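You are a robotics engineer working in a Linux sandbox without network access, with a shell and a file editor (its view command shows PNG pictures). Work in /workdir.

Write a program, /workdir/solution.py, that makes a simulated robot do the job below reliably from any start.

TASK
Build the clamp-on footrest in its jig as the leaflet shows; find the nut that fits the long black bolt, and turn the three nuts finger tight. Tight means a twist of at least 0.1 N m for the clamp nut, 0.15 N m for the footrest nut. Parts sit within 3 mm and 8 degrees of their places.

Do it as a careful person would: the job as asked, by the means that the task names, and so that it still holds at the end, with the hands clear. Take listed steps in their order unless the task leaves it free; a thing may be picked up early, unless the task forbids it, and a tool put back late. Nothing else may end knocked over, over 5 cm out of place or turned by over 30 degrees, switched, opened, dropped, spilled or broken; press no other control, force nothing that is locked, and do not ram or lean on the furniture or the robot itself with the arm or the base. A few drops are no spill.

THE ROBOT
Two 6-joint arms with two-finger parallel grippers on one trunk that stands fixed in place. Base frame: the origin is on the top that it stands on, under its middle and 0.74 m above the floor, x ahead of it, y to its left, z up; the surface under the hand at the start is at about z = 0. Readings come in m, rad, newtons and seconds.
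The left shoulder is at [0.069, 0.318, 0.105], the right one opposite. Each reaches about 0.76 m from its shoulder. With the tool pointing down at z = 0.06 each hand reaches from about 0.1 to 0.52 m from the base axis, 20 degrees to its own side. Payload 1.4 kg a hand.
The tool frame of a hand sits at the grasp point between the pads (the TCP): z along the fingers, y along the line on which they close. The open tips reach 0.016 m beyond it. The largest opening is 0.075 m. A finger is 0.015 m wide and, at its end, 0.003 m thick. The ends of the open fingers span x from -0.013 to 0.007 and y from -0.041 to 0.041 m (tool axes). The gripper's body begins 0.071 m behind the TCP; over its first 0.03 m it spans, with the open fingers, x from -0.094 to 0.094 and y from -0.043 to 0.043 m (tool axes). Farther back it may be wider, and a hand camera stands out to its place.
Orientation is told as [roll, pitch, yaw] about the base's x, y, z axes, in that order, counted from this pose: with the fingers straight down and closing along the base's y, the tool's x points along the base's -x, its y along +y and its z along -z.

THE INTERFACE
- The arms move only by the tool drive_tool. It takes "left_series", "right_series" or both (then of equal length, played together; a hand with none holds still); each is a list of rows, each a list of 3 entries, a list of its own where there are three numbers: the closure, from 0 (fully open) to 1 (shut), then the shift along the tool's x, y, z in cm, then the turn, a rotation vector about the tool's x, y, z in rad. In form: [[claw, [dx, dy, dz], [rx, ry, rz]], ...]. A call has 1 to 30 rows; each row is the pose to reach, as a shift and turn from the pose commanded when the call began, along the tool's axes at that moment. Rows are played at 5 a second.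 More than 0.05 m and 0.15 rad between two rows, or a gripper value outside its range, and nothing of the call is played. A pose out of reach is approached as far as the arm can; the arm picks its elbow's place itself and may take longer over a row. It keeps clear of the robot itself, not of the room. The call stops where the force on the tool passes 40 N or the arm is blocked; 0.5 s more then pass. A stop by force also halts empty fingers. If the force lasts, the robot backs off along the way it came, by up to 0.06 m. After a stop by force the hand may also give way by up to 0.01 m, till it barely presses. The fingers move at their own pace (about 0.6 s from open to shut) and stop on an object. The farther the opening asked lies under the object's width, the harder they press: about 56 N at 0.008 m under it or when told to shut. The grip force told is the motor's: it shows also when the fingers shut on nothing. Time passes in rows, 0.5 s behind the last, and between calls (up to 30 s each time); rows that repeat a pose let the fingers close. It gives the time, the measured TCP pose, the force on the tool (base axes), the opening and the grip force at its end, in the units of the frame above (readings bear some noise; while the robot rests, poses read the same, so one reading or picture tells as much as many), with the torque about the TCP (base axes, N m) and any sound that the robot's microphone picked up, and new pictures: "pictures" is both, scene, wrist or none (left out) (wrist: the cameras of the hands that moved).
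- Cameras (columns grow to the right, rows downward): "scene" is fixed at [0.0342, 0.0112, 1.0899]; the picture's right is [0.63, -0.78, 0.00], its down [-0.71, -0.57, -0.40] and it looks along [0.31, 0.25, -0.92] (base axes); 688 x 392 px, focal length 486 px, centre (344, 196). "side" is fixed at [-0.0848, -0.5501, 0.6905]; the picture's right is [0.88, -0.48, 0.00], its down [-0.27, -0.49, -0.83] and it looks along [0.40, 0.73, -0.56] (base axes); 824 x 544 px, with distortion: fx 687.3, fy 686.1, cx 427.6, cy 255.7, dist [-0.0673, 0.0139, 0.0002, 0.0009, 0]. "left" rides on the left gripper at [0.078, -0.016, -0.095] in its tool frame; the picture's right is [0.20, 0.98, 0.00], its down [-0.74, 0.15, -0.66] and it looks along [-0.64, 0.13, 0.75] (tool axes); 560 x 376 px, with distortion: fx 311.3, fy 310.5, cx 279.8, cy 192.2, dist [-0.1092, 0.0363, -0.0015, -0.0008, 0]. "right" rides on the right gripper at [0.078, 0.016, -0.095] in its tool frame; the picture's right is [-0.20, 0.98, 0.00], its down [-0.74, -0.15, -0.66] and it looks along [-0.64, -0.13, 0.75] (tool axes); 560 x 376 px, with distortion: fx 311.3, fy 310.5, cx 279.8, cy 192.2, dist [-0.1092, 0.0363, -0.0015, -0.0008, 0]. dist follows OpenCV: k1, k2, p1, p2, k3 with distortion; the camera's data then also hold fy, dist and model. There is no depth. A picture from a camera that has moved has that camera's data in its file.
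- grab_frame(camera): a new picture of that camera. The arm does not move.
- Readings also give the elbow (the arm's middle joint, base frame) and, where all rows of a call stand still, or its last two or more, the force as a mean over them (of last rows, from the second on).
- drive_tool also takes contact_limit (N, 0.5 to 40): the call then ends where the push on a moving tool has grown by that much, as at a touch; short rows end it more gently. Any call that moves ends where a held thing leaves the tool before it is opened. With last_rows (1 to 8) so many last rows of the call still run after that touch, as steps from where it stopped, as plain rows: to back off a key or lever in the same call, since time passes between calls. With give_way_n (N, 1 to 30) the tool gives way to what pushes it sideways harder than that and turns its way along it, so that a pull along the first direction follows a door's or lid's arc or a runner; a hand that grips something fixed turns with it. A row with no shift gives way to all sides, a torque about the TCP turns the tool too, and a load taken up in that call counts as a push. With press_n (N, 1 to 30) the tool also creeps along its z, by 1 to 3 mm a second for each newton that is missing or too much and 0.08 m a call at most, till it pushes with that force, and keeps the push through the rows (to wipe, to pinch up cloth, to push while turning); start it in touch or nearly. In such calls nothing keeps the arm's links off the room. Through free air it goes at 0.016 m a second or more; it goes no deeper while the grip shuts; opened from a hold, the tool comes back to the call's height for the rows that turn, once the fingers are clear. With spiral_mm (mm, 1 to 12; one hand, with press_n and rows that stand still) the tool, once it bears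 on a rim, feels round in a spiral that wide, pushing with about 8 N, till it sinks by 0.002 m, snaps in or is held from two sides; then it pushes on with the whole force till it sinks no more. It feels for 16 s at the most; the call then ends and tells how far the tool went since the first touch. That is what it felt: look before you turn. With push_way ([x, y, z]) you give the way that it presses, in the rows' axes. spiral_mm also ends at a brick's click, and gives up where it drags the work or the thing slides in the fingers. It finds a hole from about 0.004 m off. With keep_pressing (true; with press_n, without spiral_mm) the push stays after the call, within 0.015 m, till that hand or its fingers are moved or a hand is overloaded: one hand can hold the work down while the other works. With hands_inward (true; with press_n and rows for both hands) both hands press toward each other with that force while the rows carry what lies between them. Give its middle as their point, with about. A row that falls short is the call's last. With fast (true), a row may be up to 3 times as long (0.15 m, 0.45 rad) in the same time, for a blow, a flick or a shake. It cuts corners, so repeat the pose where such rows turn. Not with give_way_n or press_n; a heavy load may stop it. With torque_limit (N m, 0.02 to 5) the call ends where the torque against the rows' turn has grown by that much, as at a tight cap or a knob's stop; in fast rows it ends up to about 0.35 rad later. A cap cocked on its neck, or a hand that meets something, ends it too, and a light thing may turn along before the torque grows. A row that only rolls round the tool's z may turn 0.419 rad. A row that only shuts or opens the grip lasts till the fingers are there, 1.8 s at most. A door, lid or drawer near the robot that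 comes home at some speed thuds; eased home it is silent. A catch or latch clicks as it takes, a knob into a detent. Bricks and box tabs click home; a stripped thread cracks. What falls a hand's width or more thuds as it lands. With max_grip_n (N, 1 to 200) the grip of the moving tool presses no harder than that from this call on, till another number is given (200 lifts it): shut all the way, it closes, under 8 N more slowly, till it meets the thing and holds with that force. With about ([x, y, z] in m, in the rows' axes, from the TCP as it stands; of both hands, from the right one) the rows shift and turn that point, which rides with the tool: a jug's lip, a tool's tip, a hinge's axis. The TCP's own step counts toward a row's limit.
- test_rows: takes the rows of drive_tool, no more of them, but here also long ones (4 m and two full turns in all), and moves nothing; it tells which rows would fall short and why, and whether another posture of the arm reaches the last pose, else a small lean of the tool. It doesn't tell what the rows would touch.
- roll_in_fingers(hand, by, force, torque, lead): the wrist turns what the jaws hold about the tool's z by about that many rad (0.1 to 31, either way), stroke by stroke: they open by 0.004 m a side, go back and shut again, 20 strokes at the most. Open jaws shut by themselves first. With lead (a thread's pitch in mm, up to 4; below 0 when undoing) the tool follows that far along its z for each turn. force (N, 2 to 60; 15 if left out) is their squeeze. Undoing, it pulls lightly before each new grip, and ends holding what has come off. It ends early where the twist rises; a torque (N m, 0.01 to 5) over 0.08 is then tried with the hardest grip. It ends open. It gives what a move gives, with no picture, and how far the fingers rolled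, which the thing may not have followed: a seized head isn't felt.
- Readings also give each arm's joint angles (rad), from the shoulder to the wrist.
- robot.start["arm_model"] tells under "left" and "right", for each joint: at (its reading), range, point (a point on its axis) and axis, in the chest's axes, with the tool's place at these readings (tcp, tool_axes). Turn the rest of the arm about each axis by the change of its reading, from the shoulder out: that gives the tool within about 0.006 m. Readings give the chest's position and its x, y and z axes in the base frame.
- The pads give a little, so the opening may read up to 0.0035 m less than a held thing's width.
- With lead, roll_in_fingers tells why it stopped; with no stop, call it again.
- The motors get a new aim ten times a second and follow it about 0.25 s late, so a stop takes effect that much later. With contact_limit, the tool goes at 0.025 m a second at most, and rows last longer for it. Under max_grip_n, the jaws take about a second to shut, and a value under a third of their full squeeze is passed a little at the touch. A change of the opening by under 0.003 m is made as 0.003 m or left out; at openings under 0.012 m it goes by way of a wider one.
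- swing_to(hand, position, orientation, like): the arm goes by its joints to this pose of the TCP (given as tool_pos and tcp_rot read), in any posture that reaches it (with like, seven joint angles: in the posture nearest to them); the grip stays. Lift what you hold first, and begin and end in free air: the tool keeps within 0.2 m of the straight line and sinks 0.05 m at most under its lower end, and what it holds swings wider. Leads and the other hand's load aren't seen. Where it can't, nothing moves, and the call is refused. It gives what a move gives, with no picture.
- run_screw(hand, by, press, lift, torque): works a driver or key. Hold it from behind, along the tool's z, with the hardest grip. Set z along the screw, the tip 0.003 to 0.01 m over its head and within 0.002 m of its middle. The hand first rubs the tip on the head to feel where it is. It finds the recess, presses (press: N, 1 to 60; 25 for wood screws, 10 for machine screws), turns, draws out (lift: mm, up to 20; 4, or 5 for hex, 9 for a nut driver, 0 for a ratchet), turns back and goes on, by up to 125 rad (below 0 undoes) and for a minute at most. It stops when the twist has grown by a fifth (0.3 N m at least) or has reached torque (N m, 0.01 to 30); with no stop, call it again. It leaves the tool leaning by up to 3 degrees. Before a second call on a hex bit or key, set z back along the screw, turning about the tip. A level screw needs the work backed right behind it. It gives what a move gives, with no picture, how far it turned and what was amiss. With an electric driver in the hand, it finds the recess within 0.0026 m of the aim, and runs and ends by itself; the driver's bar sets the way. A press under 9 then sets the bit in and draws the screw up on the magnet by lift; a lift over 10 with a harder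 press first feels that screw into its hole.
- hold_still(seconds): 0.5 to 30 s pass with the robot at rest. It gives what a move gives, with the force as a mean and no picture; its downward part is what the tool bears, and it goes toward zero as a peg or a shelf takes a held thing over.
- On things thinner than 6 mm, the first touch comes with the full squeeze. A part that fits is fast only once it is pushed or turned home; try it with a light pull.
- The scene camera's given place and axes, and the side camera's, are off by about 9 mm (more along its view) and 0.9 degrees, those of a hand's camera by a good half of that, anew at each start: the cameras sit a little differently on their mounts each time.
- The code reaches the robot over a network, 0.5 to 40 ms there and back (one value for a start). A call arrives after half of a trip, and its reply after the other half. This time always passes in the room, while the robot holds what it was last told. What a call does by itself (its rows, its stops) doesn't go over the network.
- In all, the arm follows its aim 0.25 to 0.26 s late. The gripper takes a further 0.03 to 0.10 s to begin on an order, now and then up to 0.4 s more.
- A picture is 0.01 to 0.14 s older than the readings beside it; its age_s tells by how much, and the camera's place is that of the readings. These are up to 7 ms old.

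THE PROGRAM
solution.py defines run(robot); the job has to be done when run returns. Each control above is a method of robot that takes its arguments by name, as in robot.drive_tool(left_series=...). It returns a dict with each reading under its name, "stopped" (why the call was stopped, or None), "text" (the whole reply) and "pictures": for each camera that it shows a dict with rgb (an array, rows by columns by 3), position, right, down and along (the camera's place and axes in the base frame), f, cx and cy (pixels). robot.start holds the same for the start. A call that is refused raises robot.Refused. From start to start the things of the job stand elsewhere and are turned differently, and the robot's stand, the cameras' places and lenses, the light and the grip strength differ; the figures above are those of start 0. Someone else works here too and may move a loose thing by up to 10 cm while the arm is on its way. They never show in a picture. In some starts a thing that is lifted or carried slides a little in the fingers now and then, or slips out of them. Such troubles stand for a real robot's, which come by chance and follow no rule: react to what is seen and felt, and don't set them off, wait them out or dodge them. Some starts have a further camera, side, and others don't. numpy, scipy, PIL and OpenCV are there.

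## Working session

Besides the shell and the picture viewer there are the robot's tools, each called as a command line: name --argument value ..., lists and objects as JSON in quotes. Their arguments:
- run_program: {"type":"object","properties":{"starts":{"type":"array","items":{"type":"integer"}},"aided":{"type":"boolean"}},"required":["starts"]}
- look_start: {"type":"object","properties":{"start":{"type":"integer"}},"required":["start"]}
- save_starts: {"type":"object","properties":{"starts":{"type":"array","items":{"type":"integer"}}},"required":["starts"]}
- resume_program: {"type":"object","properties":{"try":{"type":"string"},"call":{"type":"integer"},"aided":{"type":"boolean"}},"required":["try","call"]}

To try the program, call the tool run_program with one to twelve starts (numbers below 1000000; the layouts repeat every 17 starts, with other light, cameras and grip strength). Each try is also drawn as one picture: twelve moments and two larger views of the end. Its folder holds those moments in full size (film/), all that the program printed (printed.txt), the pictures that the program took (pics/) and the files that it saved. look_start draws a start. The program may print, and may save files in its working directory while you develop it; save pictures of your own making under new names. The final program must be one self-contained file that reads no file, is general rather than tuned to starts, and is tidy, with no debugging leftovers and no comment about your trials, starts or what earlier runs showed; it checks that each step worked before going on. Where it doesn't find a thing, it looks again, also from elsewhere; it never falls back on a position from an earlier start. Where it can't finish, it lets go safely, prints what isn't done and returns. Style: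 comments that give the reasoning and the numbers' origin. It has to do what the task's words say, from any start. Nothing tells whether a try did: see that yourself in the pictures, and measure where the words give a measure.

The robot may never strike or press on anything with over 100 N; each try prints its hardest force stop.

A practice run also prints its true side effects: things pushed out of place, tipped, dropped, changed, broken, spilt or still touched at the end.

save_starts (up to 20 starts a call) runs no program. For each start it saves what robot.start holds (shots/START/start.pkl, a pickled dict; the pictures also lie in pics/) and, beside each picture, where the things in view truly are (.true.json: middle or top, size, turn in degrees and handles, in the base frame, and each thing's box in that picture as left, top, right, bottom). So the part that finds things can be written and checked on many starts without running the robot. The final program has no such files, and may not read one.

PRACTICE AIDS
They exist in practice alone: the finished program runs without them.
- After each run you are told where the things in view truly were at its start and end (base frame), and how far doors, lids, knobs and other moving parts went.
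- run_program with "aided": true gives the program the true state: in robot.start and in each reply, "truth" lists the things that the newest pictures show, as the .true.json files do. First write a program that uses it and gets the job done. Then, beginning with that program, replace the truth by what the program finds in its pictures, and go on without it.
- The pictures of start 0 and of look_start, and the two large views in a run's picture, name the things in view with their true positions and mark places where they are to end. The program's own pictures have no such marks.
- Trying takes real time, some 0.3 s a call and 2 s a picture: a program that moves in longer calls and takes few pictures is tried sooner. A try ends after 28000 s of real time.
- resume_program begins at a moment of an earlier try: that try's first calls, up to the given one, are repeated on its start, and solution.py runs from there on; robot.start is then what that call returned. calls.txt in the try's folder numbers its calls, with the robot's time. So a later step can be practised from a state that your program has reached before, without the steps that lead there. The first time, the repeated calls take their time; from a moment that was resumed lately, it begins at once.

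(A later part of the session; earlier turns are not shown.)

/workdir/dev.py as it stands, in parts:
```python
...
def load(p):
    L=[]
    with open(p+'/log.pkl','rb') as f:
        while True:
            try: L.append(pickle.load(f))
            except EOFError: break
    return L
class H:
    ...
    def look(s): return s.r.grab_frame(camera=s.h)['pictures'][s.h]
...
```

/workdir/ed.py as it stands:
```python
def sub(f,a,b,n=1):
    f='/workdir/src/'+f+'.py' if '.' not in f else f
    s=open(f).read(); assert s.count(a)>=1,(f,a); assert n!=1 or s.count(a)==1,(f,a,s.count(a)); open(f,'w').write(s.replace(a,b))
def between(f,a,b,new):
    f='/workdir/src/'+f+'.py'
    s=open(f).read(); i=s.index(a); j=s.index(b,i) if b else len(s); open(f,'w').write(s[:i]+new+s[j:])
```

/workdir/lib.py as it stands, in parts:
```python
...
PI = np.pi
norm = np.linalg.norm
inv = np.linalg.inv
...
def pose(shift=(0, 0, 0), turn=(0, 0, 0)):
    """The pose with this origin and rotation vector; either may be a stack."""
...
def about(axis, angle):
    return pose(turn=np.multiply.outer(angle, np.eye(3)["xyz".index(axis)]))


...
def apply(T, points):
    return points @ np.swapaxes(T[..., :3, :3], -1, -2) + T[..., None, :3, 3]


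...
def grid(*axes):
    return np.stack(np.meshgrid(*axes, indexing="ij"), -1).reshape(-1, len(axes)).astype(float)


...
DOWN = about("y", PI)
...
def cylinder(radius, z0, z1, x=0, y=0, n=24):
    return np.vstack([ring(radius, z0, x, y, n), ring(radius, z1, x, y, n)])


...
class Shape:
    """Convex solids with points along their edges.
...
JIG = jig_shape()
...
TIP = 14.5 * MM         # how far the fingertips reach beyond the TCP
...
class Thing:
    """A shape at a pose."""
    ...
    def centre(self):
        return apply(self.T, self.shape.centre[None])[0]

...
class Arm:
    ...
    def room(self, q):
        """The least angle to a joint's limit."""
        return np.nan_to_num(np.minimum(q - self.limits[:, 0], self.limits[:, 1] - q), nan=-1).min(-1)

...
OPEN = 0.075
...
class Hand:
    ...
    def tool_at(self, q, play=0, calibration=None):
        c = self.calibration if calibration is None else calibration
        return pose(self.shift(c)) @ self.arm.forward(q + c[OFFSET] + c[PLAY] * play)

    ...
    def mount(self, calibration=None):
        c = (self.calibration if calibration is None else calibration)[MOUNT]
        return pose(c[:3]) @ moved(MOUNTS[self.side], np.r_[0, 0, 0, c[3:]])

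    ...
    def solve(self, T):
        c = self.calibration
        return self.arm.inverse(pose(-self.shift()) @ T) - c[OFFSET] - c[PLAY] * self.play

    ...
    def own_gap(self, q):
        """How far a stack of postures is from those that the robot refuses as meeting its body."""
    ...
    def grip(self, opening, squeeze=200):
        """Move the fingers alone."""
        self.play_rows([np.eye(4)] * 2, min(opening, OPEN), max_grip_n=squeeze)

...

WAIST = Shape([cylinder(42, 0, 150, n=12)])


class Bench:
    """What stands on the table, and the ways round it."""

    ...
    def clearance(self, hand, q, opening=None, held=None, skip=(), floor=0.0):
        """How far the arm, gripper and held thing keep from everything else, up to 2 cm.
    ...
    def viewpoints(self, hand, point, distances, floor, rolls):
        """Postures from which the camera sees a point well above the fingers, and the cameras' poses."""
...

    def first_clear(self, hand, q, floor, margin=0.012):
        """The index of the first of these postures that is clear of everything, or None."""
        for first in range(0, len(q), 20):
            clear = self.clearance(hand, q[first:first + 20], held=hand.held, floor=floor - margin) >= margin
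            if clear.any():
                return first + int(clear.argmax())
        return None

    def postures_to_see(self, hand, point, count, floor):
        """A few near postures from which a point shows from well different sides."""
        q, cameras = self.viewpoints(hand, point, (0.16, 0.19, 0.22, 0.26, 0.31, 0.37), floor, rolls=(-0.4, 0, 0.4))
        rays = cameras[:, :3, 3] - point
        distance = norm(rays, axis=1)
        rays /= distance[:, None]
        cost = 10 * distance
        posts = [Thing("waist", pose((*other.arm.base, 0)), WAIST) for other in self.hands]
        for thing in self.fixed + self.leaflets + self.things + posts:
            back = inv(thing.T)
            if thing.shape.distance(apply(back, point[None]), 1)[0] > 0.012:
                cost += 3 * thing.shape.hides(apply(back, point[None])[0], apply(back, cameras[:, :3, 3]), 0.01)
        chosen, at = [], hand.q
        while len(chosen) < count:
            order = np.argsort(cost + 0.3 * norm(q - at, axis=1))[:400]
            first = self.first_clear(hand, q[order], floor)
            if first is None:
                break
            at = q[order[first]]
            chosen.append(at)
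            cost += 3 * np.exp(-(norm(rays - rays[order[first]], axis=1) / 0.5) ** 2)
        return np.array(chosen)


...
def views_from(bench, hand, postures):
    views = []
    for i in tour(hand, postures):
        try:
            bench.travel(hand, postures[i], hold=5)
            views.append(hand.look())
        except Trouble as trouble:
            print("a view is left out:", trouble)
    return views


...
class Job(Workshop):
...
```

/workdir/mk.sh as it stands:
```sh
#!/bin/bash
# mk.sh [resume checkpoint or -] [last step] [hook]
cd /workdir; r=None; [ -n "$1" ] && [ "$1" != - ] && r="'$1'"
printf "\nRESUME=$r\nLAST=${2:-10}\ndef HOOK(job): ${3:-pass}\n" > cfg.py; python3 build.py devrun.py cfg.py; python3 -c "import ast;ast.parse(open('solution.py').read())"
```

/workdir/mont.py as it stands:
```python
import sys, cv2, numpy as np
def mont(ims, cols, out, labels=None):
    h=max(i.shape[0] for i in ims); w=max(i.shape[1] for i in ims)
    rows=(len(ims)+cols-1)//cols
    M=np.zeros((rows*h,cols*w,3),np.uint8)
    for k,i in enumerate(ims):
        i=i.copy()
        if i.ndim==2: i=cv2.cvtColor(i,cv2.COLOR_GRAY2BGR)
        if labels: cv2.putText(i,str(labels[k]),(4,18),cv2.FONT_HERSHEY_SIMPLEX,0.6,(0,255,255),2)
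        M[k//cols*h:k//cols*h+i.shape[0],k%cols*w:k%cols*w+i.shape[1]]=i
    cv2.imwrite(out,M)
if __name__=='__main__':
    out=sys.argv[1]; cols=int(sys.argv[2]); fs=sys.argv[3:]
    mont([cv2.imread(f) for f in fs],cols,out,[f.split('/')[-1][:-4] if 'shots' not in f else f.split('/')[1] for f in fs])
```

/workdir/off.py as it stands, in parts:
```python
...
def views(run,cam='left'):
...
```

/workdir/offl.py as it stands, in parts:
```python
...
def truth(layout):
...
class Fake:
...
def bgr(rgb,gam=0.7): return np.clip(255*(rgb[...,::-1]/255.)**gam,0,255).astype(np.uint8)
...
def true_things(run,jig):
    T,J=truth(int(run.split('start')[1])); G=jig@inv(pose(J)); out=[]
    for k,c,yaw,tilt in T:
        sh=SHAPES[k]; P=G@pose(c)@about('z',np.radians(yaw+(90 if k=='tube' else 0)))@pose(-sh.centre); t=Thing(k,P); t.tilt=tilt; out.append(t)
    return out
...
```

```bash
cd /workdir; cat t4.py; cat offl.py; cat truthtab.py; cat ed.py; cat build.py
```

```text
from offl import *
import pickle
def start(l): return pickle.load(open(f'shots/{l}/start.pkl','rb'))
lib.Hand.allowed=lambda s,q: s.own_gap(q).min()>0.002
for l in list(range(17))[int(sys.argv[1])::2]:
    R=Fake(start(l)); job=Job(R); hs=job.hands; B=job.bench; h=hs[0]; hs[1].q=np.array([-0.5,-0.3,1.75,1.2,PI/2,0]); h.q=np.array([0,-0.3,1.75,1.2,PI/2,0])
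    h.calibration[3]=float(sys.argv[2])
    T,J=truth(l); jig=pose(J); TT=true_things('start%d'%l,jig); job.jig=Thing('jig',jig,JIG)
    B.leaflets=[Thing('leaflet',pose((max(J[0]+.12,max(t.T[0,3] for t in TT)+.025),y,0))) for y in(-.21,.21,.63)]
    B.things=[job.jig,Thing('rest',jig@pose((-.12,-.002,0))@about('z',PI/2))]+TT; o=[]; t0=time.time()
    for step in job.steps:
        k=step.kind; t=[t for t in TT if t.kind==k][0]; TT.remove(t)
        if k=='bracket': t.T[2,3]=0.0101
        elif k=='tube': t.T[2,3]=0.014
        elif k!='U-bolt': t.T[2,3]=0
        e=[raised(t.T@twins(k),LIFT),job.ways(step)]
        p=plan_grip(B,h,grips(k),e); nv=len(B.postures_to_see(h,t.centre,3,B.floor)); t.rest=resting(k); p1=p or plan_grip(B,h,grips(k),e[:1]) or plan_grip(B,h,rough_grips(t),[e[0][:1]])
        g=h.own_gap(h.solve(e[0][p1[3][0],0]@p1[1]))*1000 if p1 else 0
        if not p or p[0]>1.2 or nv<3 or g<18: o.append(('%s %.1f(%.1f)'%(k[:3],p[0],-np.arctan2(-p[1][2,0],-p[1][2,2])) if p else '**'+k[:3]+('-rg%.1f'%p1[0] if p1 else '-NO'))+' r%.0f g%.0f v%d |'%(norm(t.centre[:2]-h.arm.base)*1000,g,nv))
        B.things.remove(t); B.floor=.09
        t.T=jig@step.seat; B.things.append(t)
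    print(l,'%.0fs'%(time.time()-t0),' '.join(o))
# offline replay helpers
from lib import *
import lib,dev,json,pickle,glob,time,sys
from mont import mont
np.set_printoptions(precision=2,suppress=True,linewidth=200)
def truth(layout):
    seen={}
    for c in ['scene','side','left','right']:
        for t in json.load(open(f'/workdir/shots/{layout%17}/pics/000_{c}.true.json'))['things']: seen[(t['name'],tuple(t['centre']))]=t
    N={'clamp u-bolt':'U-bolt','long black footrest bolt':'bolt','crash bar tube':'tube','clamp saddle':'saddle','footrest bracket':'bracket','footrest rubber':'rubber','footrest washer':'washer','clamp nut':'clamp nut','footrest nut':'footrest nut'}
    out=[(N[t['name']],np.array(t['centre']),t['yaw'],t['tilt']) for t in seen.values() if t['name'] in N]
    u=[o[1] for o in out if o[0]=='U-bolt'][0]
    out+=[('oversize nut',np.array([u[0]+.08,u[1]-.28,.008]),-50,0),('undersize nut',np.array([u[0]+.08,u[1]-.34,.007]),-70,0)]
    return out,np.array([u[0]+.115,u[1]-.152,0])
class Fake:
    def __init__(s,start): s.start=start
    def grab_frame(s,camera): return s.next
def replay(run):
    """views of the survey runs, calibrated"""
    L=dev.load(run); R=Fake(L[0][2]); hs=[Hand(R,s) for s in('left','right')]; B=Bench(hs); h=hs[0]; V=[]; jig=None
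    for n,k,r in L[1:]:
        if 'left_joint angles' in r:
            for g in hs: g.read(r)
        if n=='grab_frame':
            R.next=r
            if k['camera']=='left': V.append(h.look())
            elif k['camera']=='scene': scene=View(r['pictures']['scene'])
        if n=='note:jigviews':
            jig,found=calibrate(h,V,k['G'],False)
            for v in V: v.T=h.tool_at(v.q,v.play)@h.mount()
    return B,h,V,jig,scene
def bgr(rgb,gam=0.7): return np.clip(255*(rgb[...,::-1]/255.)**gam,0,255).astype(np.uint8)
def overlay(view,things,sc=1,crop=None,col=(0,0,255),gam=0.7):
    im=cv2.resize(bgr(view.rgb,gam),None,fx=sc,fy=sc,interpolation=cv2.INTER_CUBIC); U=[]
    for t in things:
        _,uv,_=view.edges(t.shape,inv(view.T)@t.T); U.append(uv)
        for p in (uv+.5)*sc-.5: cv2.circle(im,(int(round(p[0]*8)),int(round(p[1]*8))),6,col,-1,cv2.LINE_AA,3)
    if crop: x0,y0,x1,y1=[int(v*sc) for v in crop]; im=im[max(y0,0):y1,max(x0,0):x1]
    return im
def zoom(view,things,centre,r,size=240,**k):
    m=view.project(np.array([centre]))[0]; rp=r*view.focal[0]/norm(view.T[:3,3]-centre)
    im=overlay(view,things,size/2/rp,(m[0]-rp,m[1]-rp,m[0]+rp,m[1]+rp),**k)
    out=np.zeros((size,size,3),np.uint8); im=im[:size,:size]; out[:im.shape[0],:im.shape[1]]=im; return out
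def fast(run):
    """like replay, with the stored calibration"""
    L=dev.load(run); R=Fake(L[0][2]); hs=[Hand(R,s) for s in('left','right')]; B=Bench(hs); h=hs[0]; V=[]
    h.calibration,jig=pickle.load(open(run+'/cal.pkl','rb')); h.calibrated=True
    for n,k,r in L[1:]:
        if 'left_joint angles' in r:
            for g in hs: g.read(r)
        if n=='grab_frame' and k['camera']=='left': R.next=r; V.append(h.look())
    return B,h,V,jig
def true_things(run,jig):
    T,J=truth(int(run.split('start')[1])); G=jig@inv(pose(J)); out=[]
    for k,c,yaw,tilt in T:
        sh=SHAPES[k]; P=G@pose(c)@about('z',np.radians(yaw+(90 if k=='tube' else 0)))@pose(-sh.centre); t=Thing(k,P); t.tilt=tilt; out.append(t)
    return out
RUNS=sorted(glob.glob('/workdir/runs/00[67]_start*'))
def sights(run):
    L=dev.load(run); out=[]
    for i,(n,k,r) in enumerate(L):
        if n=='grab_frame': last=r
        if n=='note:sight': out.append((k,last))
    return out
def draw_sight(k,r,rad=0.045,size=300,off=(0,0,0),raw=False):
    v=View(next(iter(r['pictures'].values()))); v.T=k['camera']
    part=Thing(k['part'][0],k['camera']@inv(k['view'])@k['part'][1]); oth=[Thing(a,T,JIG if a=='jig' else None) for a,T in k['things']]
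    c=part.T[:3,3]+off; m=v.project(c[None])[0]; rp=rad*v.focal[0]/norm(v.T[:3,3]-c); sc=size/2/rp
    im=cv2.resize(bgr(v.rgb),None,fx=sc,fy=sc,interpolation=cv2.INTER_CUBIC); al=[part]+oth
    for t in [] if raw else al:
        _,uv,_=v.edges(t.shape,inv(v.T)@t.T,[(o.shape,inv(v.T)@o.T) for o in al if o is not t])
        for p in (uv+.5)*sc-.5: cv2.circle(im,(int(round(p[0]*8)),int(round(p[1]*8))),6,(0,0,255) if t is part else (0,255,0),-1,cv2.LINE_AA,3)
    im=cv2.copyMakeBorder(im,size,size,size,size,cv2.BORDER_CONSTANT); x,y=((m-rp)*sc).astype(int)+size
    return im[max(y,0):y+size,max(x,0):x+size]

def save(ims,n=4,name='v/a.png'):
    ims=[cv2.resize(i,ims[0].shape[1::-1]) if i.size else 0*ims[0] for i in ims]; ims+=[0*ims[0]]*(-len(ims)%n)
    cv2.imwrite(name,np.vstack([np.hstack(ims[i:i+n]) for i in range(0,len(ims),n)]))
def scatter(sets,size=380,equal=False):
    A=np.vstack([s for s,c in sets]); lo,hi=A.min(0),A.max(0)
    if equal: hi=lo+(hi-lo).max()
    im=np.full((size,size,3),255,np.uint8)
    for S,c in sets:
        for p in (S-lo)/(hi-lo)*(size-20)+10: cv2.circle(im,(int(p[0]),size-int(p[1])),1,c,-1)
    cv2.putText(im,'x %.3g..%.3g y %.3g..%.3g'%(lo[0],hi[0],lo[1],hi[1]),(5,12),0,0.4,(0,0,0)); return im
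import json,glob,pickle
from collections import defaultdict
T=defaultdict(list)
for s in range(17):
    seen={}
    for c in ['scene','side','left','right']:
        for t in json.load(open(f'shots/{s}/pics/000_{c}.true.json'))['things']:
            seen[(t['name'],tuple(t['centre']))]=t
    for t in seen.values(): T[t['name']].append((s,t))
for n,l in T.items():
    if not any(k in n for k in ['clamp','foot','crash','nut','jig','leaf']): print('other',n,len(l)); continue
    print(n)
    for s,t in l: print('  ',s,t['centre'],t['size'],t['yaw'],t['tilt'],t['foot_top_z'],{k:v for k,v in t.items() if k not in('name','centre','size','yaw','tilt','foot_top_z','box')} or '')
for s in range(17):
    S=pickle.load(open(f'shots/{s}/start.pkl','rb'))
    print(s,S['left_tool_pos'],S['left_tcp_rot'],S['right_tool_pos'],S['chest position'],S['pictures']['scene']['position'],S['pictures']['scene']['f'],S['pictures']['scene']['rgb'].shape,S['pictures']['left']['f'],S['pictures']['left']['rgb'].shape, S['pictures']['side']['position'])
def sub(f,a,b,n=1):
    f='/workdir/src/'+f+'.py' if '.' not in f else f
    s=open(f).read(); assert s.count(a)>=1,(f,a); assert n!=1 or s.count(a)==1,(f,a,s.count(a)); open(f,'w').write(s.replace(a,b))
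def between(f,a,b,new):
    f='/workdir/src/'+f+'.py'
    s=open(f).read(); i=s.index(a); j=s.index(b,i) if b else len(s); open(f,'w').write(s[:i]+new+s[j:])
"""python3 build.py [extra files]: concatenates src/*.py (and dev files) into solution.py"""
import sys,glob
src=''.join(open(f).read() for f in sorted(glob.glob('/workdir/src/*.py')))
open('/workdir/lib.py','w').write(src)
open('/workdir/solution.py','w').write(src+''.join(open(f).read() for f in sys.argv[1:]))
```

```bash
cd /workdir; cat > t10.py <<'E'
from offl import *
import pickle
def start(l): return pickle.load(open(f'shots/{l}/start.pkl','rb'))
for l,k in ((5,'footrest nut'),(9,'bolt'),(15,'bolt')):
    R=Fake(start(l)); job=Job(R); hs=job.hands; B=job.bench; h=hs[0]; hs[1].q=np.array([-0.5,-0.3,1.75,1.2,PI/2,0]); h.q=np.array([0,-0.3,1.75,1.2,PI/2,0])
    T,J=truth(l); jig=pose(J); TT=true_things('start%d'%l,jig); job.jig=Thing('jig',jig,JIG)
    B.leaflets=[Thing('leaflet',pose((max(J[0]+.12,max(t.T[0,3] for t in TT)+.025),y,0))) for y in(-.21,.21,.63)]
    B.things=[job.jig]+TT
    t=[t for t in TT if t.kind==k][0]
    print(l,k,t.centre,J)
    for floor in (0.125,0.09):
        q,c=B.viewpoints(h,t.centre,(0.16, 0.19, 0.22, 0.26, 0.31, 0.37),floor,(-0.4,0,0.4))
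        if len(q):
            g=B.clearance(h,q,floor=floor-0.012); print(floor,len(q),np.sort(g)[::-1][:10]*1000,(g>=0.012).sum(), np.sort(h.own_gap(q))[::-1][:5]*1000)
        else: print(floor,0)
    # random postures
    r=np.random.default_rng(0); q=r.uniform(h.arm.limits[:,0]+.06,h.arm.limits[:,1]-.06,(400000,6)); Tt=h.tool_at(q); C=Tt@h.mount()
    loc=apply(inv(C),t.centre[None])[:,0]; d=norm(loc,axis=1)
    ok=(Tt[:,2,3]>0.14)&(loc[:,2]>0)&(abs(loc[:,0])<0.6*loc[:,2])&(loc[:,1]<0.1*loc[:,2])&(loc[:,1]>-0.45*loc[:,2])&(d<0.35)&((C[:,2,3]-t.centre[2])/d>0.55)
    q=q[ok]; d=d[ok]; g=B.clearance(h,q,floor=0.113); ok=g>=0.012
    print(len(q),ok.sum(),np.sort(d[ok])[:10]); print(q[ok][np.argsort(d[ok])[:6]])
E
python3 t10.py
```

```text
5 footrest nut [0.11 0.23 0.01] [0.35 0.23 0.  ]
0.125 0
0.09 0
24 14 [0.27 0.27 0.28 0.28 0.29 0.3  0.32 0.32 0.32 0.32]
[[ 2.3  -0.8   2.35  1.45  2.02 -1.56]
 [ 1.48 -0.73  2.3   1.39  1.87 -1.89]
 [ 0.48 -0.8   2.15  1.45  1.51 -1.38]
 [ 0.1  -0.84  2.31  1.31  1.32  1.67]
 [ 2.23 -0.89  2.39  1.36  2.16 -1.7 ]
 [ 1.47 -0.9   2.08  1.44  1.68  1.24]]
9 bolt [0.15 0.34 0.05] [0.35 0.13 0.  ]
0.125 0
0.09 0
27 14 [0.23 0.23 0.24 0.24 0.24 0.24 0.25 0.25 0.26 0.26]
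[[ 0.56 -0.95  2.23  1.42  2.04  1.53]
 [-0.18 -0.93  2.27  1.37  1.7  -1.64]
 [ 1.06 -0.42  2.33  1.42  2.2  -1.31]
 [-0.62 -0.62  2.06  1.42  1.22  0.58]
 [ 0.49 -0.55  2.07  1.45  1.65  0.68]
 [-1.4  -0.86  2.24  1.42  1.5   1.92]]
15 bolt [0.12 0.25 0.05] [0.3  0.08 0.  ]
0.125 0
0.09 0
9 2 [0.24 0.29]
[[ 1.48 -0.73  2.3   1.39  1.87 -1.89]
 [ 1.82 -0.58  2.09  1.45  1.57  1.29]]
```

```bash
cd /workdir; cat > t10.py <<'E'
from offl import *
import pickle
def start(l): return pickle.load(open(f'shots/{l}/start.pkl','rb'))
def viewpoints(self, hand, point, distances, floor, rolls,spot,step=0.3):
        yaw, pitch, roll, distance = grid(np.arange(-PI, PI, step), np.arange(-0.9, 1, 0.2), rolls, distances).T
        tool = about("z", yaw) @ about("y", pitch) @ about("x", roll) @ DOWN
        r=np.r_[spot,1.]; r/=norm(r)
        ray = (tool @ hand.mount())[:, :3, :3] @ r
        eye = point - ray * distance[:, None]
        tool[:, :3, 3] = eye - tool[:, :3, :3] @ hand.mount()[:3, 3]
        q = hand.solve(tool)
        keep = np.flatnonzero((hand.arm.room(q) > 0.06) & (tool[:, 2, 3] > floor + TIP) & (ray[:, 2] < -0.55))
        keep = keep[hand.own_gap(q[keep]) > 0.02]
        return q[keep], (tool @ hand.mount())[keep]
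for l,k in ((5,'footrest nut'),(9,'bolt'),(15,'bolt')):
    R=Fake(start(l)); job=Job(R); hs=job.hands; B=job.bench; h=hs[0]; hs[1].q=np.array([-0.5,-0.3,1.75,1.2,PI/2,0]); h.q=np.array([0,-0.3,1.75,1.2,PI/2,0])
    T,J=truth(l); jig=pose(J); TT=true_things('start%d'%l,jig); job.jig=Thing('jig',jig,JIG)
    B.leaflets=[Thing('leaflet',pose((max(J[0]+.12,max(t.T[0,3] for t in TT)+.025),y,0))) for y in(-.21,.21,.63)]
    B.things=[job.jig]+TT
    t=[t for t in TT if t.kind==k][0]
    print(l,k,t.centre,J)
    floor=0.125 if k=='bolt' else .09
    for spot in ((0,-.25),(0,0),(-.5,-.25),(.5,-.25),(-.5,0),(.5,0),(-.55,.2),(.55,.2)):
        q,c=viewpoints(B,h,t.centre,(0.16, 0.19, 0.22, 0.26, 0.31, 0.37),floor,(-0.8,-0.4,0,0.4,.8),spot)
        if len(q):
            g=B.clearance(h,q,floor=floor-0.012); print(spot,len(q),(g>=0.012).sum(), np.sort(norm(c[g>=.012,:3,3]-t.centre,axis=1))[:4])
        else: print(spot,0)
R.next=R.start; v=h.look(); cv2.imwrite('v/a.png',bgr(v.rgb)*~v.blind[...,None])
E
python3 t10.py
```

```text
5 footrest nut [0.11 0.23 0.01] [0.35 0.23 0.  ]
(0, -0.25) 0
(0, 0) 0
(-0.5, -0.25) 47 39 [0.22 0.22 0.22 0.26]
(0.5, -0.25) 106 73 [0.22 0.26 0.26 0.26]
(-0.5, 0) 65 57 [0.26 0.26 0.26 0.26]
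(0.5, 0) 123 95 [0.26 0.26 0.26 0.26]
(-0.55, 0.2) 111 80 [0.26 0.26 0.26 0.26]
(0.55, 0.2) 206 146 [0.26 0.26 0.26 0.26]
9 bolt [0.15 0.34 0.05] [0.35 0.13 0.  ]
(0, -0.25) 0
(0, 0) 0
(-0.5, -0.25) 16 15 [0.22 0.22 0.22 0.22]
(0.5, -0.25) 33 32 [0.22 0.22 0.22 0.22]
(-0.5, 0) 37 28 [0.22 0.22 0.26 0.26]
(0.5, 0) 85 58 [0.26 0.26 0.26 0.26]
(-0.55, 0.2) 78 56 [0.26 0.26 0.26 0.26]
(0.55, 0.2) 140 114 [0.26 0.26 0.26 0.26]
15 bolt [0.12 0.25 0.05] [0.3  0.08 0.  ]
(0, -0.25) 0
(0, 0) 0
(-0.5, -0.25) 6 0 []
(0.5, -0.25) 10 2 [0.22 0.22]
(-0.5, 0) 13 1 [0.26]
(0.5, 0) 49 10 [0.26 0.26 0.26 0.26]
(-0.55, 0.2) 37 9 [0.26 0.26 0.26 0.26]
(0.55, 0.2) 108 44 [0.26 0.26 0.26 0.26]
```

View /workdir/v/a.png

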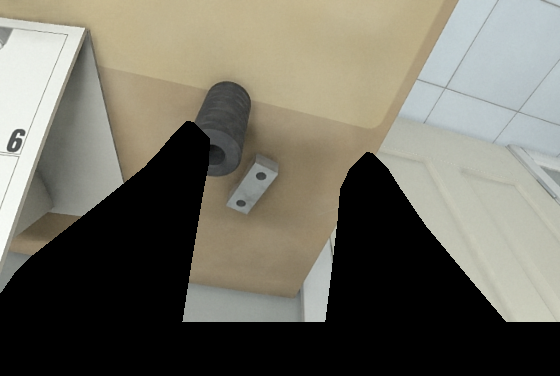

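```bash
cd /workdir; python3 - <<'E'
from ed import *
between('f_plan','    def viewpoints(','    def first_clear','''    def viewpoints(self, hand, point, distances, floor, rolls, spot=SPOTS[0]):
        """Postures from which the camera has a point at this spot of its picture, and the cameras' poses."""
        yaw, pitch, roll, distance = grid(np.arange(-PI, PI, 0.3), np.arange(-0.9, 1, 0.2), rolls, distances).T
        tool = about("z", yaw) @ about("y", pitch) @ about("x", roll) @ DOWN
        ray = (tool @ hand.mount())[:, :3, :3] @ (*spot, 1) / norm((*spot, 1))
        eye = point - ray * distance[:, None]
        tool[:, :3, 3] = eye - tool[:, :3, :3] @ hand.mount()[:3, 3]
        q = hand.solve(tool)
        keep = np.flatnonzero((hand.arm.room(q) > 0.06) & (tool[:, 2, 3] > floor + TIP) & (ray[:, 2] < -0.55))
        keep = keep[hand.own_gap(q[keep]) > 0.02]
        return q[keep], (tool @ hand.mount())[keep]

''')
sub('f_plan','''        q, cameras = self.viewpoints(hand, point, (0.16, 0.19, 0.22, 0.26, 0.31, 0.37), floor, rolls=(-0.4, 0, 0.4))
''','''        options = [self.viewpoints(hand, point, (0.16, 0.19, 0.22, 0.26, 0.31, 0.37), floor, (-0.4, 0, 0.4), spot)
                   for spot in SPOTS]
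        q, cameras = map(np.concatenate, zip(*options))
''')
sub('f_plan','''        cost = 10 * distance
''','''        cost = 10 * distance + 1.5 * (np.arange(len(q)) >= len(options[0][0]))
''')
sub('f_plan','''WAIST = Shape([cylinder(42, 0, 150, n=12)])
''','''WAIST = Shape([cylinder(42, 0, 150, n=12)])
# Where a hand's camera may have a thing (right and down, in focal lengths): best over the fingers. The camera
# looks outward, so that what is close to the arm's base shows only between them or beside them.
SPOTS = ((0, -0.25), (0, 0.25), (-0.55, -0.2), (0.55, -0.2))
''')
sub('g_calib','''            views.append(hand.look())
''','''            if not hand.held and hand.opening < OPEN:
                hand.grip(OPEN)
            views.append(hand.look())
''')
E
./mk.sh - 10; (python3 t4.py 0 0 > /tmp/a.txt &  python3 t4.py 1 0 > /tmp/b.txt; wait); cat /tmp/a.txt /tmp/b.txt
```

```text
0 2s cla 0.7(0.2) r105 g5 v3 | rub 0.2(-0.5) r138 g13 v3 | **foo-rg0.2 r115 g22 v3 |
2 1s rub 0.1(-0.4) r141 g15 v3 |
4 1s 
6 1s cla 0.7(0.2) r111 g6 v3 |
8 1s 
10 1s 
12 1s sad 1.2(0.0) r130 g3 v3 |
14 4s **tub-rg0.1 r220 g26 v3 | **sad-NO r415 g0 v3 |
16 1s 
1 1s foo 1.0(-0.2) r134 g3 v3 |
3 1s sad 0.9(0.6) r115 g16 v3 | cla 1.2(0.5) r95 g9 v3 | cla 0.0(-0.1) r170 g16 v3 |
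5 1s cla 0.8(0.2) r119 g3 v3 | **foo-rg0.6 r88 g10 v3 |
7 1s 
9 1s bol 0.4(-0.1) r95 g8 v3 |
11 2s 
13 1s **foo-rg0.9 r94 g9 v3 |
15 3s **bol-rg1.7 r73 g9 v3 |
```

run_program --starts '[25,27,28]'

```text
start 25: the program ran to its end; ended at 2268 s after 1091 calls; force stops 0; side effects: none; picture: runs/017_start25/film.png
truly, at the start (base frame, m): clamp u-bolt middle [0.233, 0.285, 0.033], turned -90.0 degrees; long black footrest bolt middle [0.2, 0.35, 0.053], turned -104.0 degrees; crash bar tube middle [0.462, 0.234, 0.014], turned -175.0 degrees; clamp saddle middle [0.323, 0.368, 0.007], turned 6.0 degrees; footrest bracket middle [0.229, 0.13, 0.013], turned -99.0 degrees; footrest rubber middle [0.465, 0.381, 0.036], turned 129.0 degrees; footrest washer middle [0.475, -0.014, 0.002], turned -97.0 degrees; clamp nut middle [0.269, 0.236, 0.006], turned -27.0 degrees; clamp nut middle [0.258, -0.056, 0.006], turned 112.0 degrees; footrest nut middle [0.482, 0.13, 0.007], turned -38.0 degrees; large bezel middle [0.343, -0.285, 0.007], turned -90.0 degrees; small bezel middle [0.338, -0.203, 0.007], turned -90.0 degrees; speedometer middle [0.25, -0.29, 0.013], turned -90.0 degrees; fuel gauge middle [0.25, -0.211, 0.013], turned -90.0 degrees; warning bulb middle [0.223, -0.366, 0.016], turned -90.0 degrees; warning bulb middle [0.223, -0.408, 0.016], turned -90.0 degrees
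truly, at the end (base frame, m): clamp u-bolt middle [0.348, 0.16, 0.043], turned -90.0 degrees; long black footrest bolt middle [0.348, 0.088, 0.099], turned 145.0 degrees; crash bar tube middle [0.349, 0.159, 0.034], turned 90.0 degrees; clamp saddle middle [0.348, 0.16, 0.049], turned -90.0 degrees; footrest bracket middle [0.348, 0.134, 0.059], turned -90.0 degrees; footrest rubber middle [0.348, 0.088, 0.098], turned 97.0 degrees; footrest washer middle [0.348, 0.088, 0.135], turned 2.0 degrees; clamp nut middle [0.348, 0.14, 0.067], turned 81.0 degrees; clamp nut middle [0.348, 0.178, 0.067], turned -76.0 degrees; footrest nut middle [0.348, 0.088, 0.144], turned -11.0 degrees; warning bulb middle [0.223, -0.408, 0.016], turned -90.0 degrees; warning bulb middle [0.223, -0.45, 0.016], turned -90.0 degrees; warning bulb middle [0.223, -0.366, 0.016], turned -90.0 degrees; speedometer middle [0.25, -0.29, 0.013], turned -90.0 degrees; large bezel middle [0.343, -0.285, 0.007], turned -90.0 degrees; oversize nut middle [0.313, 0.005, 0.008], turned -50.0 degrees
a view is left out: the left arm stopped: out of reach
TROUBLE something is in the fingers' way at the washer
TROUBLE the jig's edges do not fit
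TROUBLE something is in the fingers' way at the washer
bring right washer 0.34 lean 0.30
TROUBLE something is in the fingers' way at the washer
DONE

start 27: the program ran to its end; ended at 1889 s after 917 calls; force stops 0; side effects: fr arm is still touched; picture: runs/017_start27/film.png
truly, at the start (base frame, m): clamp u-bolt middle [0.183, 0.235, 0.033], turned -90.0 degrees; long black footrest bolt middle [0.268, 0.298, 0.053], turned -87.0 degrees; crash bar tube middle [0.073, 0.109, 0.014], turned -127.0 degrees; clamp saddle middle [0.354, 0.31, 0.007], turned 133.0 degrees; footrest bracket middle [0.178, 0.052, 0.012], turned -108.0 degrees; footrest rubber middle [0.33, 0.172, 0.036], turned 145.0 degrees; footrest washer middle [0.336, -0.104, 0.002], turned -88.0 degrees; clamp nut middle [0.27, 0.199, 0.006], turned 162.0 degrees; clamp nut middle [0.156, -0.092, 0.006], turned -141.0 degrees; footrest nut middle [0.457, -0.151, 0.007], turned -95.0 degrees; large bezel middle [0.293, -0.335, 0.007], turned -90.0 degrees; small bezel middle [0.288, -0.253, 0.007], turned -90.0 degrees; leaflet middle [0.517, 0.148, 0.133], turned -92.0 degrees; fuel gauge middle [0.2, -0.261, 0.013], turned -90.0 degrees; speedometer middle [0.2, -0.34, 0.013], turned -90.0 degrees; undersize nut middle [0.263, -0.105, 0.007], turned -70.0 degrees
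truly, at the end (base frame, m): clamp u-bolt middle [0.296, 0.11, 0.043], turned -90.0 degrees; long black footrest bolt middle [0.345, 0.016, 0.036], turned -71.0 degrees; crash bar tube middle [0.297, 0.11, 0.034], turned 91.0 degrees; clamp saddle middle [0.296, 0.111, 0.049], turned 90.0 degrees; footrest bracket middle [0.293, 0.085, 0.066], turned -91.0 degrees; footrest rubber middle [0.33, 0.172, 0.036], turned 145.0 degrees; footrest washer middle [0.336, -0.104, 0.002], turned -88.0 degrees; clamp nut middle [0.27, 0.199, 0.006], turned 162.0 degrees; clamp nut middle [0.156, -0.092, 0.006], turned -141.0 degrees; footrest nut middle [0.457, -0.151, 0.007], turned -95.0 degrees; oversize nut middle [0.263, -0.045, 0.008], turned -50.0 degrees; undersize nut middle [0.263, -0.105, 0.007], turned -70.0 degrees; large bezel middle [0.293, -0.335, 0.007], turned -90.0 degrees; warning bulb middle [0.173, -0.416, 0.016], turned -90.0 degrees; leaflet middle [0.517, 0.148, 0.133], turned -92.0 degrees; speedometer middle [0.2, -0.34, 0.013], turned -90.0 degrees
TROUBLE not seated bolt 0.03 True 0.0
TROUBLE the tube has moved
seek tube 0.14 5 [('[97.2,54.9,14.0]', 0.83)]
TROUBLE the bracket does not go down
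TROUBLE the bracket does not go down
TROUBLE the bracket does not go down
TROUBLE the bracket does not go down
TROUBLE the bracket does not go down
TROUBLE the bracket does not go down
TROUBLE the bracket does not go down
TROUBLE the bracket does not go down
FAILED step 4 the bracket does not go down

start 28: the program ran to its end; ended at 1366 s after 663 calls; force stops 0; side effects: fr u is still touched; picture: runs/017_start28/film.png
truly, at the start (base frame, m): clamp u-bolt middle [0.233, 0.285, 0.033], turned -90.0 degrees; long black footrest bolt middle [0.19, 0.361, 0.053], turned -107.0 degrees; crash bar tube middle [0.119, 0.081, 0.014], turned -28.0 degrees; clamp saddle middle [0.468, 0.18, 0.007], turned -72.0 degrees; footrest bracket middle [0.242, 0.046, 0.009], turned -76.0 degrees; footrest rubber middle [0.285, 0.376, 0.036], turned 148.0 degrees; footrest washer middle [0.417, -0.033, 0.002], turned -103.0 degrees; clamp nut middle [0.194, 0.201, 0.006], turned -80.0 degrees; clamp nut middle [0.286, -0.14, 0.006], turned -169.0 degrees; footrest nut middle [0.2, -0.052, 0.007], turned -62.0 degrees; large bezel middle [0.343, -0.285, 0.007], turned -90.0 degrees; small bezel middle [0.338, -0.203, 0.007], turned -90.0 degrees; speedometer middle [0.25, -0.29, 0.013], turned -90.0 degrees; fuel gauge middle [0.25, -0.211, 0.013], turned -90.0 degrees; warning bulb middle [0.223, -0.366, 0.016], turned -90.0 degrees; warning bulb middle [0.223, -0.408, 0.016], turned -90.0 degrees
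truly, at the end (base frame, m): clamp u-bolt middle [0.348, 0.16, 0.042], turned -91.0 degrees; long black footrest bolt middle [0.348, 0.088, 0.099], turned 150.0 degrees; crash bar tube middle [0.348, 0.16, 0.034], turned 90.0 degrees; clamp saddle middle [0.349, 0.16, 0.049], turned -91.0 degrees; footrest bracket middle [0.348, 0.134, 0.059], turned -91.0 degrees; footrest rubber middle [0.285, 0.376, 0.036], turned 148.0 degrees; footrest washer middle [0.417, -0.033, 0.002], turned -103.0 degrees; clamp nut middle [0.348, 0.14, 0.068], turned 125.0 degrees; clamp nut middle [0.34, 0.218, 0.008], turned -78.0 degrees; footrest nut middle [0.2, -0.052, 0.007], turned -62.0 degrees; oversize nut middle [0.313, 0.005, 0.008], turned -50.0 degrees; warning bulb middle [0.223, -0.408, 0.016], turned -90.0 degrees; warning bulb middle [0.223, -0.45, 0.016], turned -90.0 degrees; warning bulb middle [0.223, -0.366, 0.016], turned -90.0 degrees; speedometer middle [0.25, -0.29, 0.013], turned -90.0 degrees; undersize nut middle [0.313, -0.055, 0.007], turned -70.0 degrees
TROUBLE the left arm stopped: stopped in row 7 (left hand): the held thing left the tool; the commanded pose is now the measured one
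TROUBLE dropped at [465.3,182.8,41.5]
seek saddle 0.14 4 [('[466.2,180.6,7.0]', 1.11), ('[615.2,262.6,7.0]', 0.15), ('[311.4,18.5,7.0]', 0.15)]
TROUBLE not seated clamp nut 0.17 False 0.0
TROUBLE the clamp nut is not on its thread
TROUBLE the clamp nut is not on its thread
TROUBLE the clamp nut is not on its thread
TROUBLE the clamp nut is not on its thread
TROUBLE the clamp nut is not on its thread
TROUBLE the clamp nut is not on its thread
TROUBLE the clamp nut is not on its thread
TROUBLE the clamp nut is not on its thread
FAILED step 6 the clamp nut is not on its thread
```

```bash
cd /workdir; ls runs | tail -5; cat runs/017_start25/notes.txt | cut -c1-220 | head -150
```

```text
015_start24
016_start8
017_start25
017_start27
017_start28
checkpoint 0 call 60
inspect bolt 3 [0.68] bolt [198.5,351.1,0.0] 0.0
bolt plan 0.01 pitch -0.2 [-2.6,-1.5,60.4]
 over 0.64 [0.5,-1.5,0.0]
 at [0.2,0.2,0.3]
 sight 0.70  [-1.7,1.0,-0.8] [-9.3,-25.8,-2.2] arm [0.0,0.0,0.0]
 sight 0.70  [-0.0,-0.1,0.1] [1.4,-0.4,-3.9] arm [-1.3,-1.6,0.6]
 sight 0.69  [0.4,-0.1,-0.6] [1.6,8.5,-3.4] arm [-2.2,-2.6,0.7]
  miss [0.1,-0.7,-0.2]
 sight 0.61 SLID [-0.0,0.0,-0.2] [-2.7,-10.2,-3.1] arm [-1.6,-2.0,1.4]
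  miss [1.3,0.9,1.0]
 sight 0.60  [0.6,-0.2,-0.9] [3.8,11.9,-4.6] arm [-1.0,-0.9,1.4]
  miss [1.0,0.8,0.0]
 sight 0.60  [-0.1,-0.1,-0.1] [4.1,0.5,-3.8] arm [-0.2,-0.5,2.2]
  miss [-0.2,0.1,0.0]
 sight 0.61  [-0.2,0.0,-0.1] [1.7,-4.4,-1.0] arm [-1.0,-1.8,2.1]
  in True [0.0,0.0,0.0] [0.0,-0.3,0.8]
 sight 0.62  [0.0,-0.1,-0.0] [3.5,-2.3,-2.2] arm [-1.4,-1.9,1.8]
 down [-0.2,0.1,0.7] [-3.4,-8.4,4.5] [3.1, -1.3, 4.8]
 seated 0.63 [-1.1,0.4,0.4] bol 0.63 [-0.2,1.1,0.4]0
checkpoint 1 call 104
inspect U-bolt 3 [0.61] U-bolt [232.0,285.1,3.0] 0.0
U-bolt plan 0.00 pitch -0.1 [-0.0,-2.6,59.0]
 over 0.57 [1.0,-1.0,0.0]
 at [0.0,0.0,-0.2]
 sight 0.50  [-0.7,0.2,0.2] [-1.0,-11.5,-3.8] arm [0.0,0.0,0.0]
 sight 0.62  [0.2,0.1,-0.5] [-3.9,8.5,3.1] arm [0.1,-1.2,0.2]
 sight 0.65  [0.1,-0.0,-0.3] [0.8,-3.2,1.4] arm [-0.3,-1.9,0.8]
  miss [0.2,-0.7,2.4]
 sight 0.65  [0.1,-0.0,-0.2] [0.9,0.2,2.3] arm [0.0,-0.7,1.0]
  miss [-0.4,0.9,-0.2]
 sight 0.66  [0.0,0.0,-0.0] [-0.6,0.3,1.7] arm [-0.3,-1.3,0.5]
  in True [0.0,0.0,0.0] [0.0,-1.3,1.3]
 sight 0.68  [-0.1,-0.1,0.1] [1.5,-2.0,-1.0] arm [-0.7,-1.7,0.3]
 down [-0.6,0.1,-0.2] [5.5,3.9,2.7] [1.7, 0.0, 5.4]
 seated 0.54 [-0.5,-0.6,0.5] bol 0.74 [-0.3,0.7,-0.1]0 U-b 0.54 [0.5,0.6,0.5]0
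checkpoint 2 call 145
inspect tube 3 [0.82] tube [462.2,235.0,14.0] 0.0
tube plan 0.09 pitch -0.1 [19.5,0.0,9.0]
 over 0.92 [0.0,-0.5,0.0]
 at [0.1,0.3,0.3]
 sight 0.85  [0.7,0.2,0.7] [0.0,6.9,5.3] arm [0.0,-0.0,0.0]
 sight 0.84  [0.2,-0.0,-0.3] [0.6,3.8,5.6] arm [0.9,-1.0,0.1]
 sight 0.85  [-0.2,0.0,0.4] [-0.0,-6.5,-1.3] arm [0.7,-0.9,1.6]
  miss [-0.8,0.3,1.4]
 sight 0.84  [-0.0,0.0,-0.0] [-0.0,-2.1,-0.9] arm [0.7,-1.7,1.4]
  miss [1.4,-0.6,2.1]
 sight 0.85  [0.0,-0.0,0.1] [0.1,1.5,0.4] arm [0.5,-1.5,0.9]
  miss [-0.3,0.6,-0.7]
 sight 0.83  [0.1,0.0,-0.2] [-0.0,1.2,-1.4] arm [0.6,-1.4,0.3]
  in True [0.0,0.0,0.0] [-1.8,0.3,-0.9]
 sight 0.86  [0.1,0.1,-0.2] [-0.5,4.1,-5.6] arm [0.5,-2.3,0.0]
 down [0.5,0.8,2.0] [-2.8,10.0,3.2] [-0.5, 0.9, 1.9]
 seated 0.84 [1.0,0.7,-0.4] bol 0.75 [-0.6,0.2,0.8]0 U-b 0.57 [0.7,0.2,-0.5]0 tub 0.84 [1.0,0.7,-0.4]0
checkpoint 3 call 192
inspect saddle 3 [0.77] saddle [321.8,368.4,0.0] 0.0
saddle plan 0.04 pitch -0.3 [-3.4,0.0,21.6]
 over 0.81 [2.5,1.0,0.0]
 at [0.2,0.6,-0.3]
 sight 0.72  [1.2,0.2,-0.8] [-4.0,11.7,-3.1] arm [0.0,0.0,-0.0]
 sight 0.77  [0.3,-0.1,-0.4] [0.9,2.6,-1.5] arm [-0.2,-2.1,0.6]
 sight 0.77  [0.1,0.0,-0.1] [-1.2,0.9,-0.5] arm [0.3,-1.0,0.6]
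  miss [0.5,-0.3,1.4]
 sight 0.77 SLID [0.2,-0.0,-0.2] [-1.5,1.3,-1.2] arm [-0.1,-0.3,-0.0]
  in True [0.0,0.0,0.0] [0.5,-0.6,-0.5]
  caught [0.2,-0.1,2.7] 0 [0.3, 0.0, 5.1]
  caught [0.3,0.1,2.8] 1 [-0.1, 0.4, 6.4]
  caught [0.2,0.1,3.4] 2 [1.9, 0.0, 7.9]
  caught [-0.1,-0.9,3.0] 3 [-1.1, 1.3, 7.0]
 sight 0.77  [-0.0,0.0,0.1] [0.7,-0.3,2.6] arm [0.0,-1.3,1.3]
 down [-0.8,-0.2,2.0] [3.8,-2.3,6.4] [0.1, -0.7, 7.5]
 seated 0.82 [-0.6,0.2,-0.4] bol 0.82 [-0.9,-0.4,-0.3]0 U-b 0.46 [0.4,-0.2,-1.0]0 tub 0.79 [0.2,0.5,-0.6]0 sad 0.82 [0.6,-0.2,-0.4]0
checkpoint 4 call 240
inspect bracket 3 [0.66] bracket [230.4,126.7,10.0] 0.0
rest 0.31 [-120.9,-1.4]
bracket plan 0.27 pitch -0.6 [5.3,0.0,12.4]
 over 0.69 [-1.0,-4.0,0.0]
 at [-0.1,-0.1,-0.1]
 sight 0.78  [1.4,-0.0,-3.0] [2.9,-0.5,-9.7] arm [0.0,-0.0,-0.0]
 sight 0.82  [0.2,-0.1,-0.4] [7.7,1.3,-6.6] arm [-0.5,-0.9,0.1]
 sight 0.82  [-0.0,-0.0,0.0] [1.9,-0.1,-0.8] arm [-1.5,-2.5,1.2]
  miss [-0.4,-2.5,0.4]
 sight 0.84  [0.0,0.0,-0.0] [-0.4,0.2,0.7] arm [-1.6,-2.9,1.3]
  miss [-0.2,-0.2,0.4]
 sight 0.78  [0.0,0.0,-0.0] [1.0,-0.2,-2.2] arm [-1.6,-2.7,1.6]
  in True [0.0,0.0,0.0] [0.1,1.9,0.5]
 sight 0.78  [0.0,-0.0,-0.0] [0.9,0.2,-0.7] arm [-1.5,-2.6,1.6]
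 sight 0.78  [-0.0,0.0,0.1] [-0.1,-2.6,0.3] arm [-1.6,-2.4,0.2]
  miss [-0.0,0.4,-0.4]
 sight 0.77  [-0.0,0.0,0.0] [-0.8,-0.5,1.1] arm [-0.5,-1.6,0.8]
  miss [1.6,0.7,1.0]
 sight 0.74  [-0.0,0.0,0.0] [-0.2,-0.3,-0.1] arm [0.1,-0.5,1.0]
  miss [0.7,0.7,-0.0]
 sight 0.72  [0.0,0.0,0.0] [0.6,0.4,-0.4] arm [0.1,-0.6,0.7]
  in True [0.0,0.0,0.0] [0.2,0.3,0.7]
 sight 0.73  [-0.0,0.0,0.0] [-1.3,-0.5,1.2] arm [-0.5,-1.0,0.8]
 down [0.0,-0.0,0.2] [7.2,-2.9,4.0] [1.0, 0.0, 1.3]
 seated 0.74 [0.1,-0.2,-0.2] bol 0.73 [0.5,0.2,0.3]0 U-b 0.54 [0.2,0.0,-0.5]0 tub 0.81 [0.8,0.4,0.1]0 sad 0.82 [0.5,-0.1,-0.2]0 bra 0.74 [0.1,-0.2,-0.2]0
checkpoint 5 call 287
inspect clamp nut 3 [0.5] clamp nut [268.2,235.2,0.0] 0.0
clamp nut plan 0.16 pitch -0.5 [-4.4,0.0,19.6]
 over 0.48 [3.5,0.0,0.0]
 at [-0.2,0.0,-0.5]
  flange 0.0154
 sight 0.45 SLID [-2.9,0.2,-2.9] [-0.4,-8.9,-1.3] arm [0.0,0.0,-0.0]
 sight 0.38  [-0.2,0.1,0.0] [-0.8,5.1,-1.4] arm [0.8,-2.1,0.7]
 sight 0.35  [-0.0,0.1,0.2] [-1.5,6.5,1.3] arm [0.7,-2.3,1.0]
  miss [-0.9,0.8,-0.5]
 sight 0.37  [-0.1,-0.0,0.2] [0.8,5.3,-1.4] arm [0.8,-2.1,1.4]
  miss [-1.2,1.1,-0.4]
 sight 0.34  [0.0,-0.0,0.2] [0.6,4.8,-2.8] arm [0.4,-2.4,1.3]
  miss [-1.1,0.8,-0.3]
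 sight 0.37 SLID [-0.8,0.2,1.0] [-0.7,-21.8,1.0] arm [0.7,-2.4,2.0]
  miss [-0.7,0.4,0.4]
 sight 0.41  [-0.0,-0.1,-0.2] [1.7,4.0,-3.4] arm [1.4,-1.1,0.6]
  in True [0.0,0.0,0.0] [-1.5,3.8,-1.4]
 nut on [1.1,5.0,70.9,1000.0] 18
 seated 0.64 [-0.3,-0.1,-2.1] bol 0.62 [0.2,0.4,0.2]0 U-b 0.66 [0.2,-0.2,-0.2]0 tub 0.84 [0.7,0.3,0.2]0 sad 0.80 [0.4,-0.1,0.0]0 bra 0.64 [-0.2,0.2,-0.1]0 cla 0.64 [0.0,0.3,6.3]0
checkpoint 6 call 334
inspect clamp nut 3 [0.5] clamp nut [259.2,-59.6,0.0] 0.0
clamp nut plan 0.00 pitch -0.1 [-1.8,0.0,19.0]
 over 0.45 [2.5,2.0,0.0]
 at [-0.7,-1.6,0.4]
  flange 0.016
 sight 0.54 SLID [4.4,0.2,-3.0] [-2.6,-46.0,5.8] arm [0.0,0.0,0.0]
 sight 0.64  [-0.0,0.0,-0.1] [0.1,8.1,2.4] arm [1.2,-0.7,0.8]
 sight 0.63  [0.1,-0.0,0.0] [0.2,7.1,1.3] arm [0.9,-0.5,1.1]
  miss [0.5,0.0,0.9]
 sight 0.65  [0.1,0.0,0.0] [0.3,6.7,2.1] arm [1.3,0.3,1.4]
  miss [0.2,0.1,-0.7]
 sight 0.71  [0.1,-0.0,-0.1] [0.3,7.4,1.3] arm [1.1,-0.8,1.3]
  in True [0.0,0.0,0.0] [-0.7,-0.1,-0.4]
 nut on [1.1,46.7,69.4,1000.0] 11
 seated 0.48 [2.4,2.1,1.8] bol 0.70 [-0.1,0.4,0.1]0 U-b 0.08 [-0.1,-0.1,-0.0]0 tub 0.79 [0.8,0.6,0.4]0 sad 0.31 [0.4,-1.0,0.3]0 bra 0.45 [-0.3,0.6,-0.4]0 cla 0.42 [0.7,0.3,6.7]0 cla 0.48 [3.0,-0.9,8.9]0
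 strokes pitch -0.6 [6.54 4.19]
  T 2.12 z68.2 w12.0/12.0 m0.05  T 2.10 z67.8 w11.8/11.8 m0.05  T 2.10 z67.4 w12.0/12.0 m0.04  T 2.09 z67.0 w12.0/12.0 m0.07  flange 0.0162
  T 2.09 z66.6 w12.0/11.8 m0.05  T 2.10 z66.2 w12.0/12.0 m0.03  T 2.09 z65.7 w12.0/12.0 m0.06  T 2.09 z65.3 w12.0/12.0 m0.05  flange 0.0154
  T 2.09 z64.9 w12.0/12.0 m0.06  flange 0.0157
  T 2.10 z64.5 w12.0/12.0 m0.07  flange 0.0154
  T 2.09 z64.1 w12.0/12.0 m0.06  T 2.10 z63.7 w12.0/12.0 m0.03  flange 0.0162
  T 2.09 z63.2 w11.8/11.8 m0.03  flange 0.0157
  T 2.09 z62.8 w12.0/11.8 m0.07  flange 0.0162
  T 1.03 z62.6 w11.8/12.0 m0.10
 seated 0.60 [0.5,1.4,-0.7] bol 0.76 [-0.2,-0.0,0.1]0 U-b 0.18 [0.1,-0.4,0.3]0 tub 0.78 [0.8,0.3,-0.1]0 sad 0.76 [0.4,-1.4,-0.3]0 bra 0.74 [-0.1,1.6,-0.4]0 cla 0.60 [1.5,0.3,-0.1]0 cla 0.40 [0.3,-0.1,8.6]0
 strokes pitch -0.2 [7.25 4.01]
  T 2.31 z70.1 w12.0/12.0 m0.07  T 3.14 z69.5 w12.0/12.0 m0.05  T 3.14 z68.8 w12.0/12.0 m0.08  T 3.14 z68.2 w12.0/12.0 m0.06  T 3.14 z67.6 w12.0/12.0 m0.04  T 3.14 z67.0 w12.0/12.0 m0.05  T 3.14 z66.3 w12.0/12.0 m0.07  T
  T 2.83 z62.7 w12.0/12.0 m-0.02
 seated 0.61 [1.0,0.9,-1.0] bol 0.73 [0.4,0.4,0.3]0 U-b 0.08 [-0.1,-0.3,0.3]0 tub 0.75 [0.5,-0.2,0.1]0 sad 0.69 [-0.5,0.3,-0.0]0 bra 0.62 [0.5,-0.4,0.2]0 cla 0.59 [-0.5,-0.7,0.2]0 cla 0.61 [0.4,-1.3,-0.3]0
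 strokes pitch -0.6 [6.54 4.19]
  T 2.08 z61.8 w12.0/12.0 m0.17the left arm stopped: stopped in row 16 (left hand): the torque grew by the amount asked; the commanded pose is now the measured one
```

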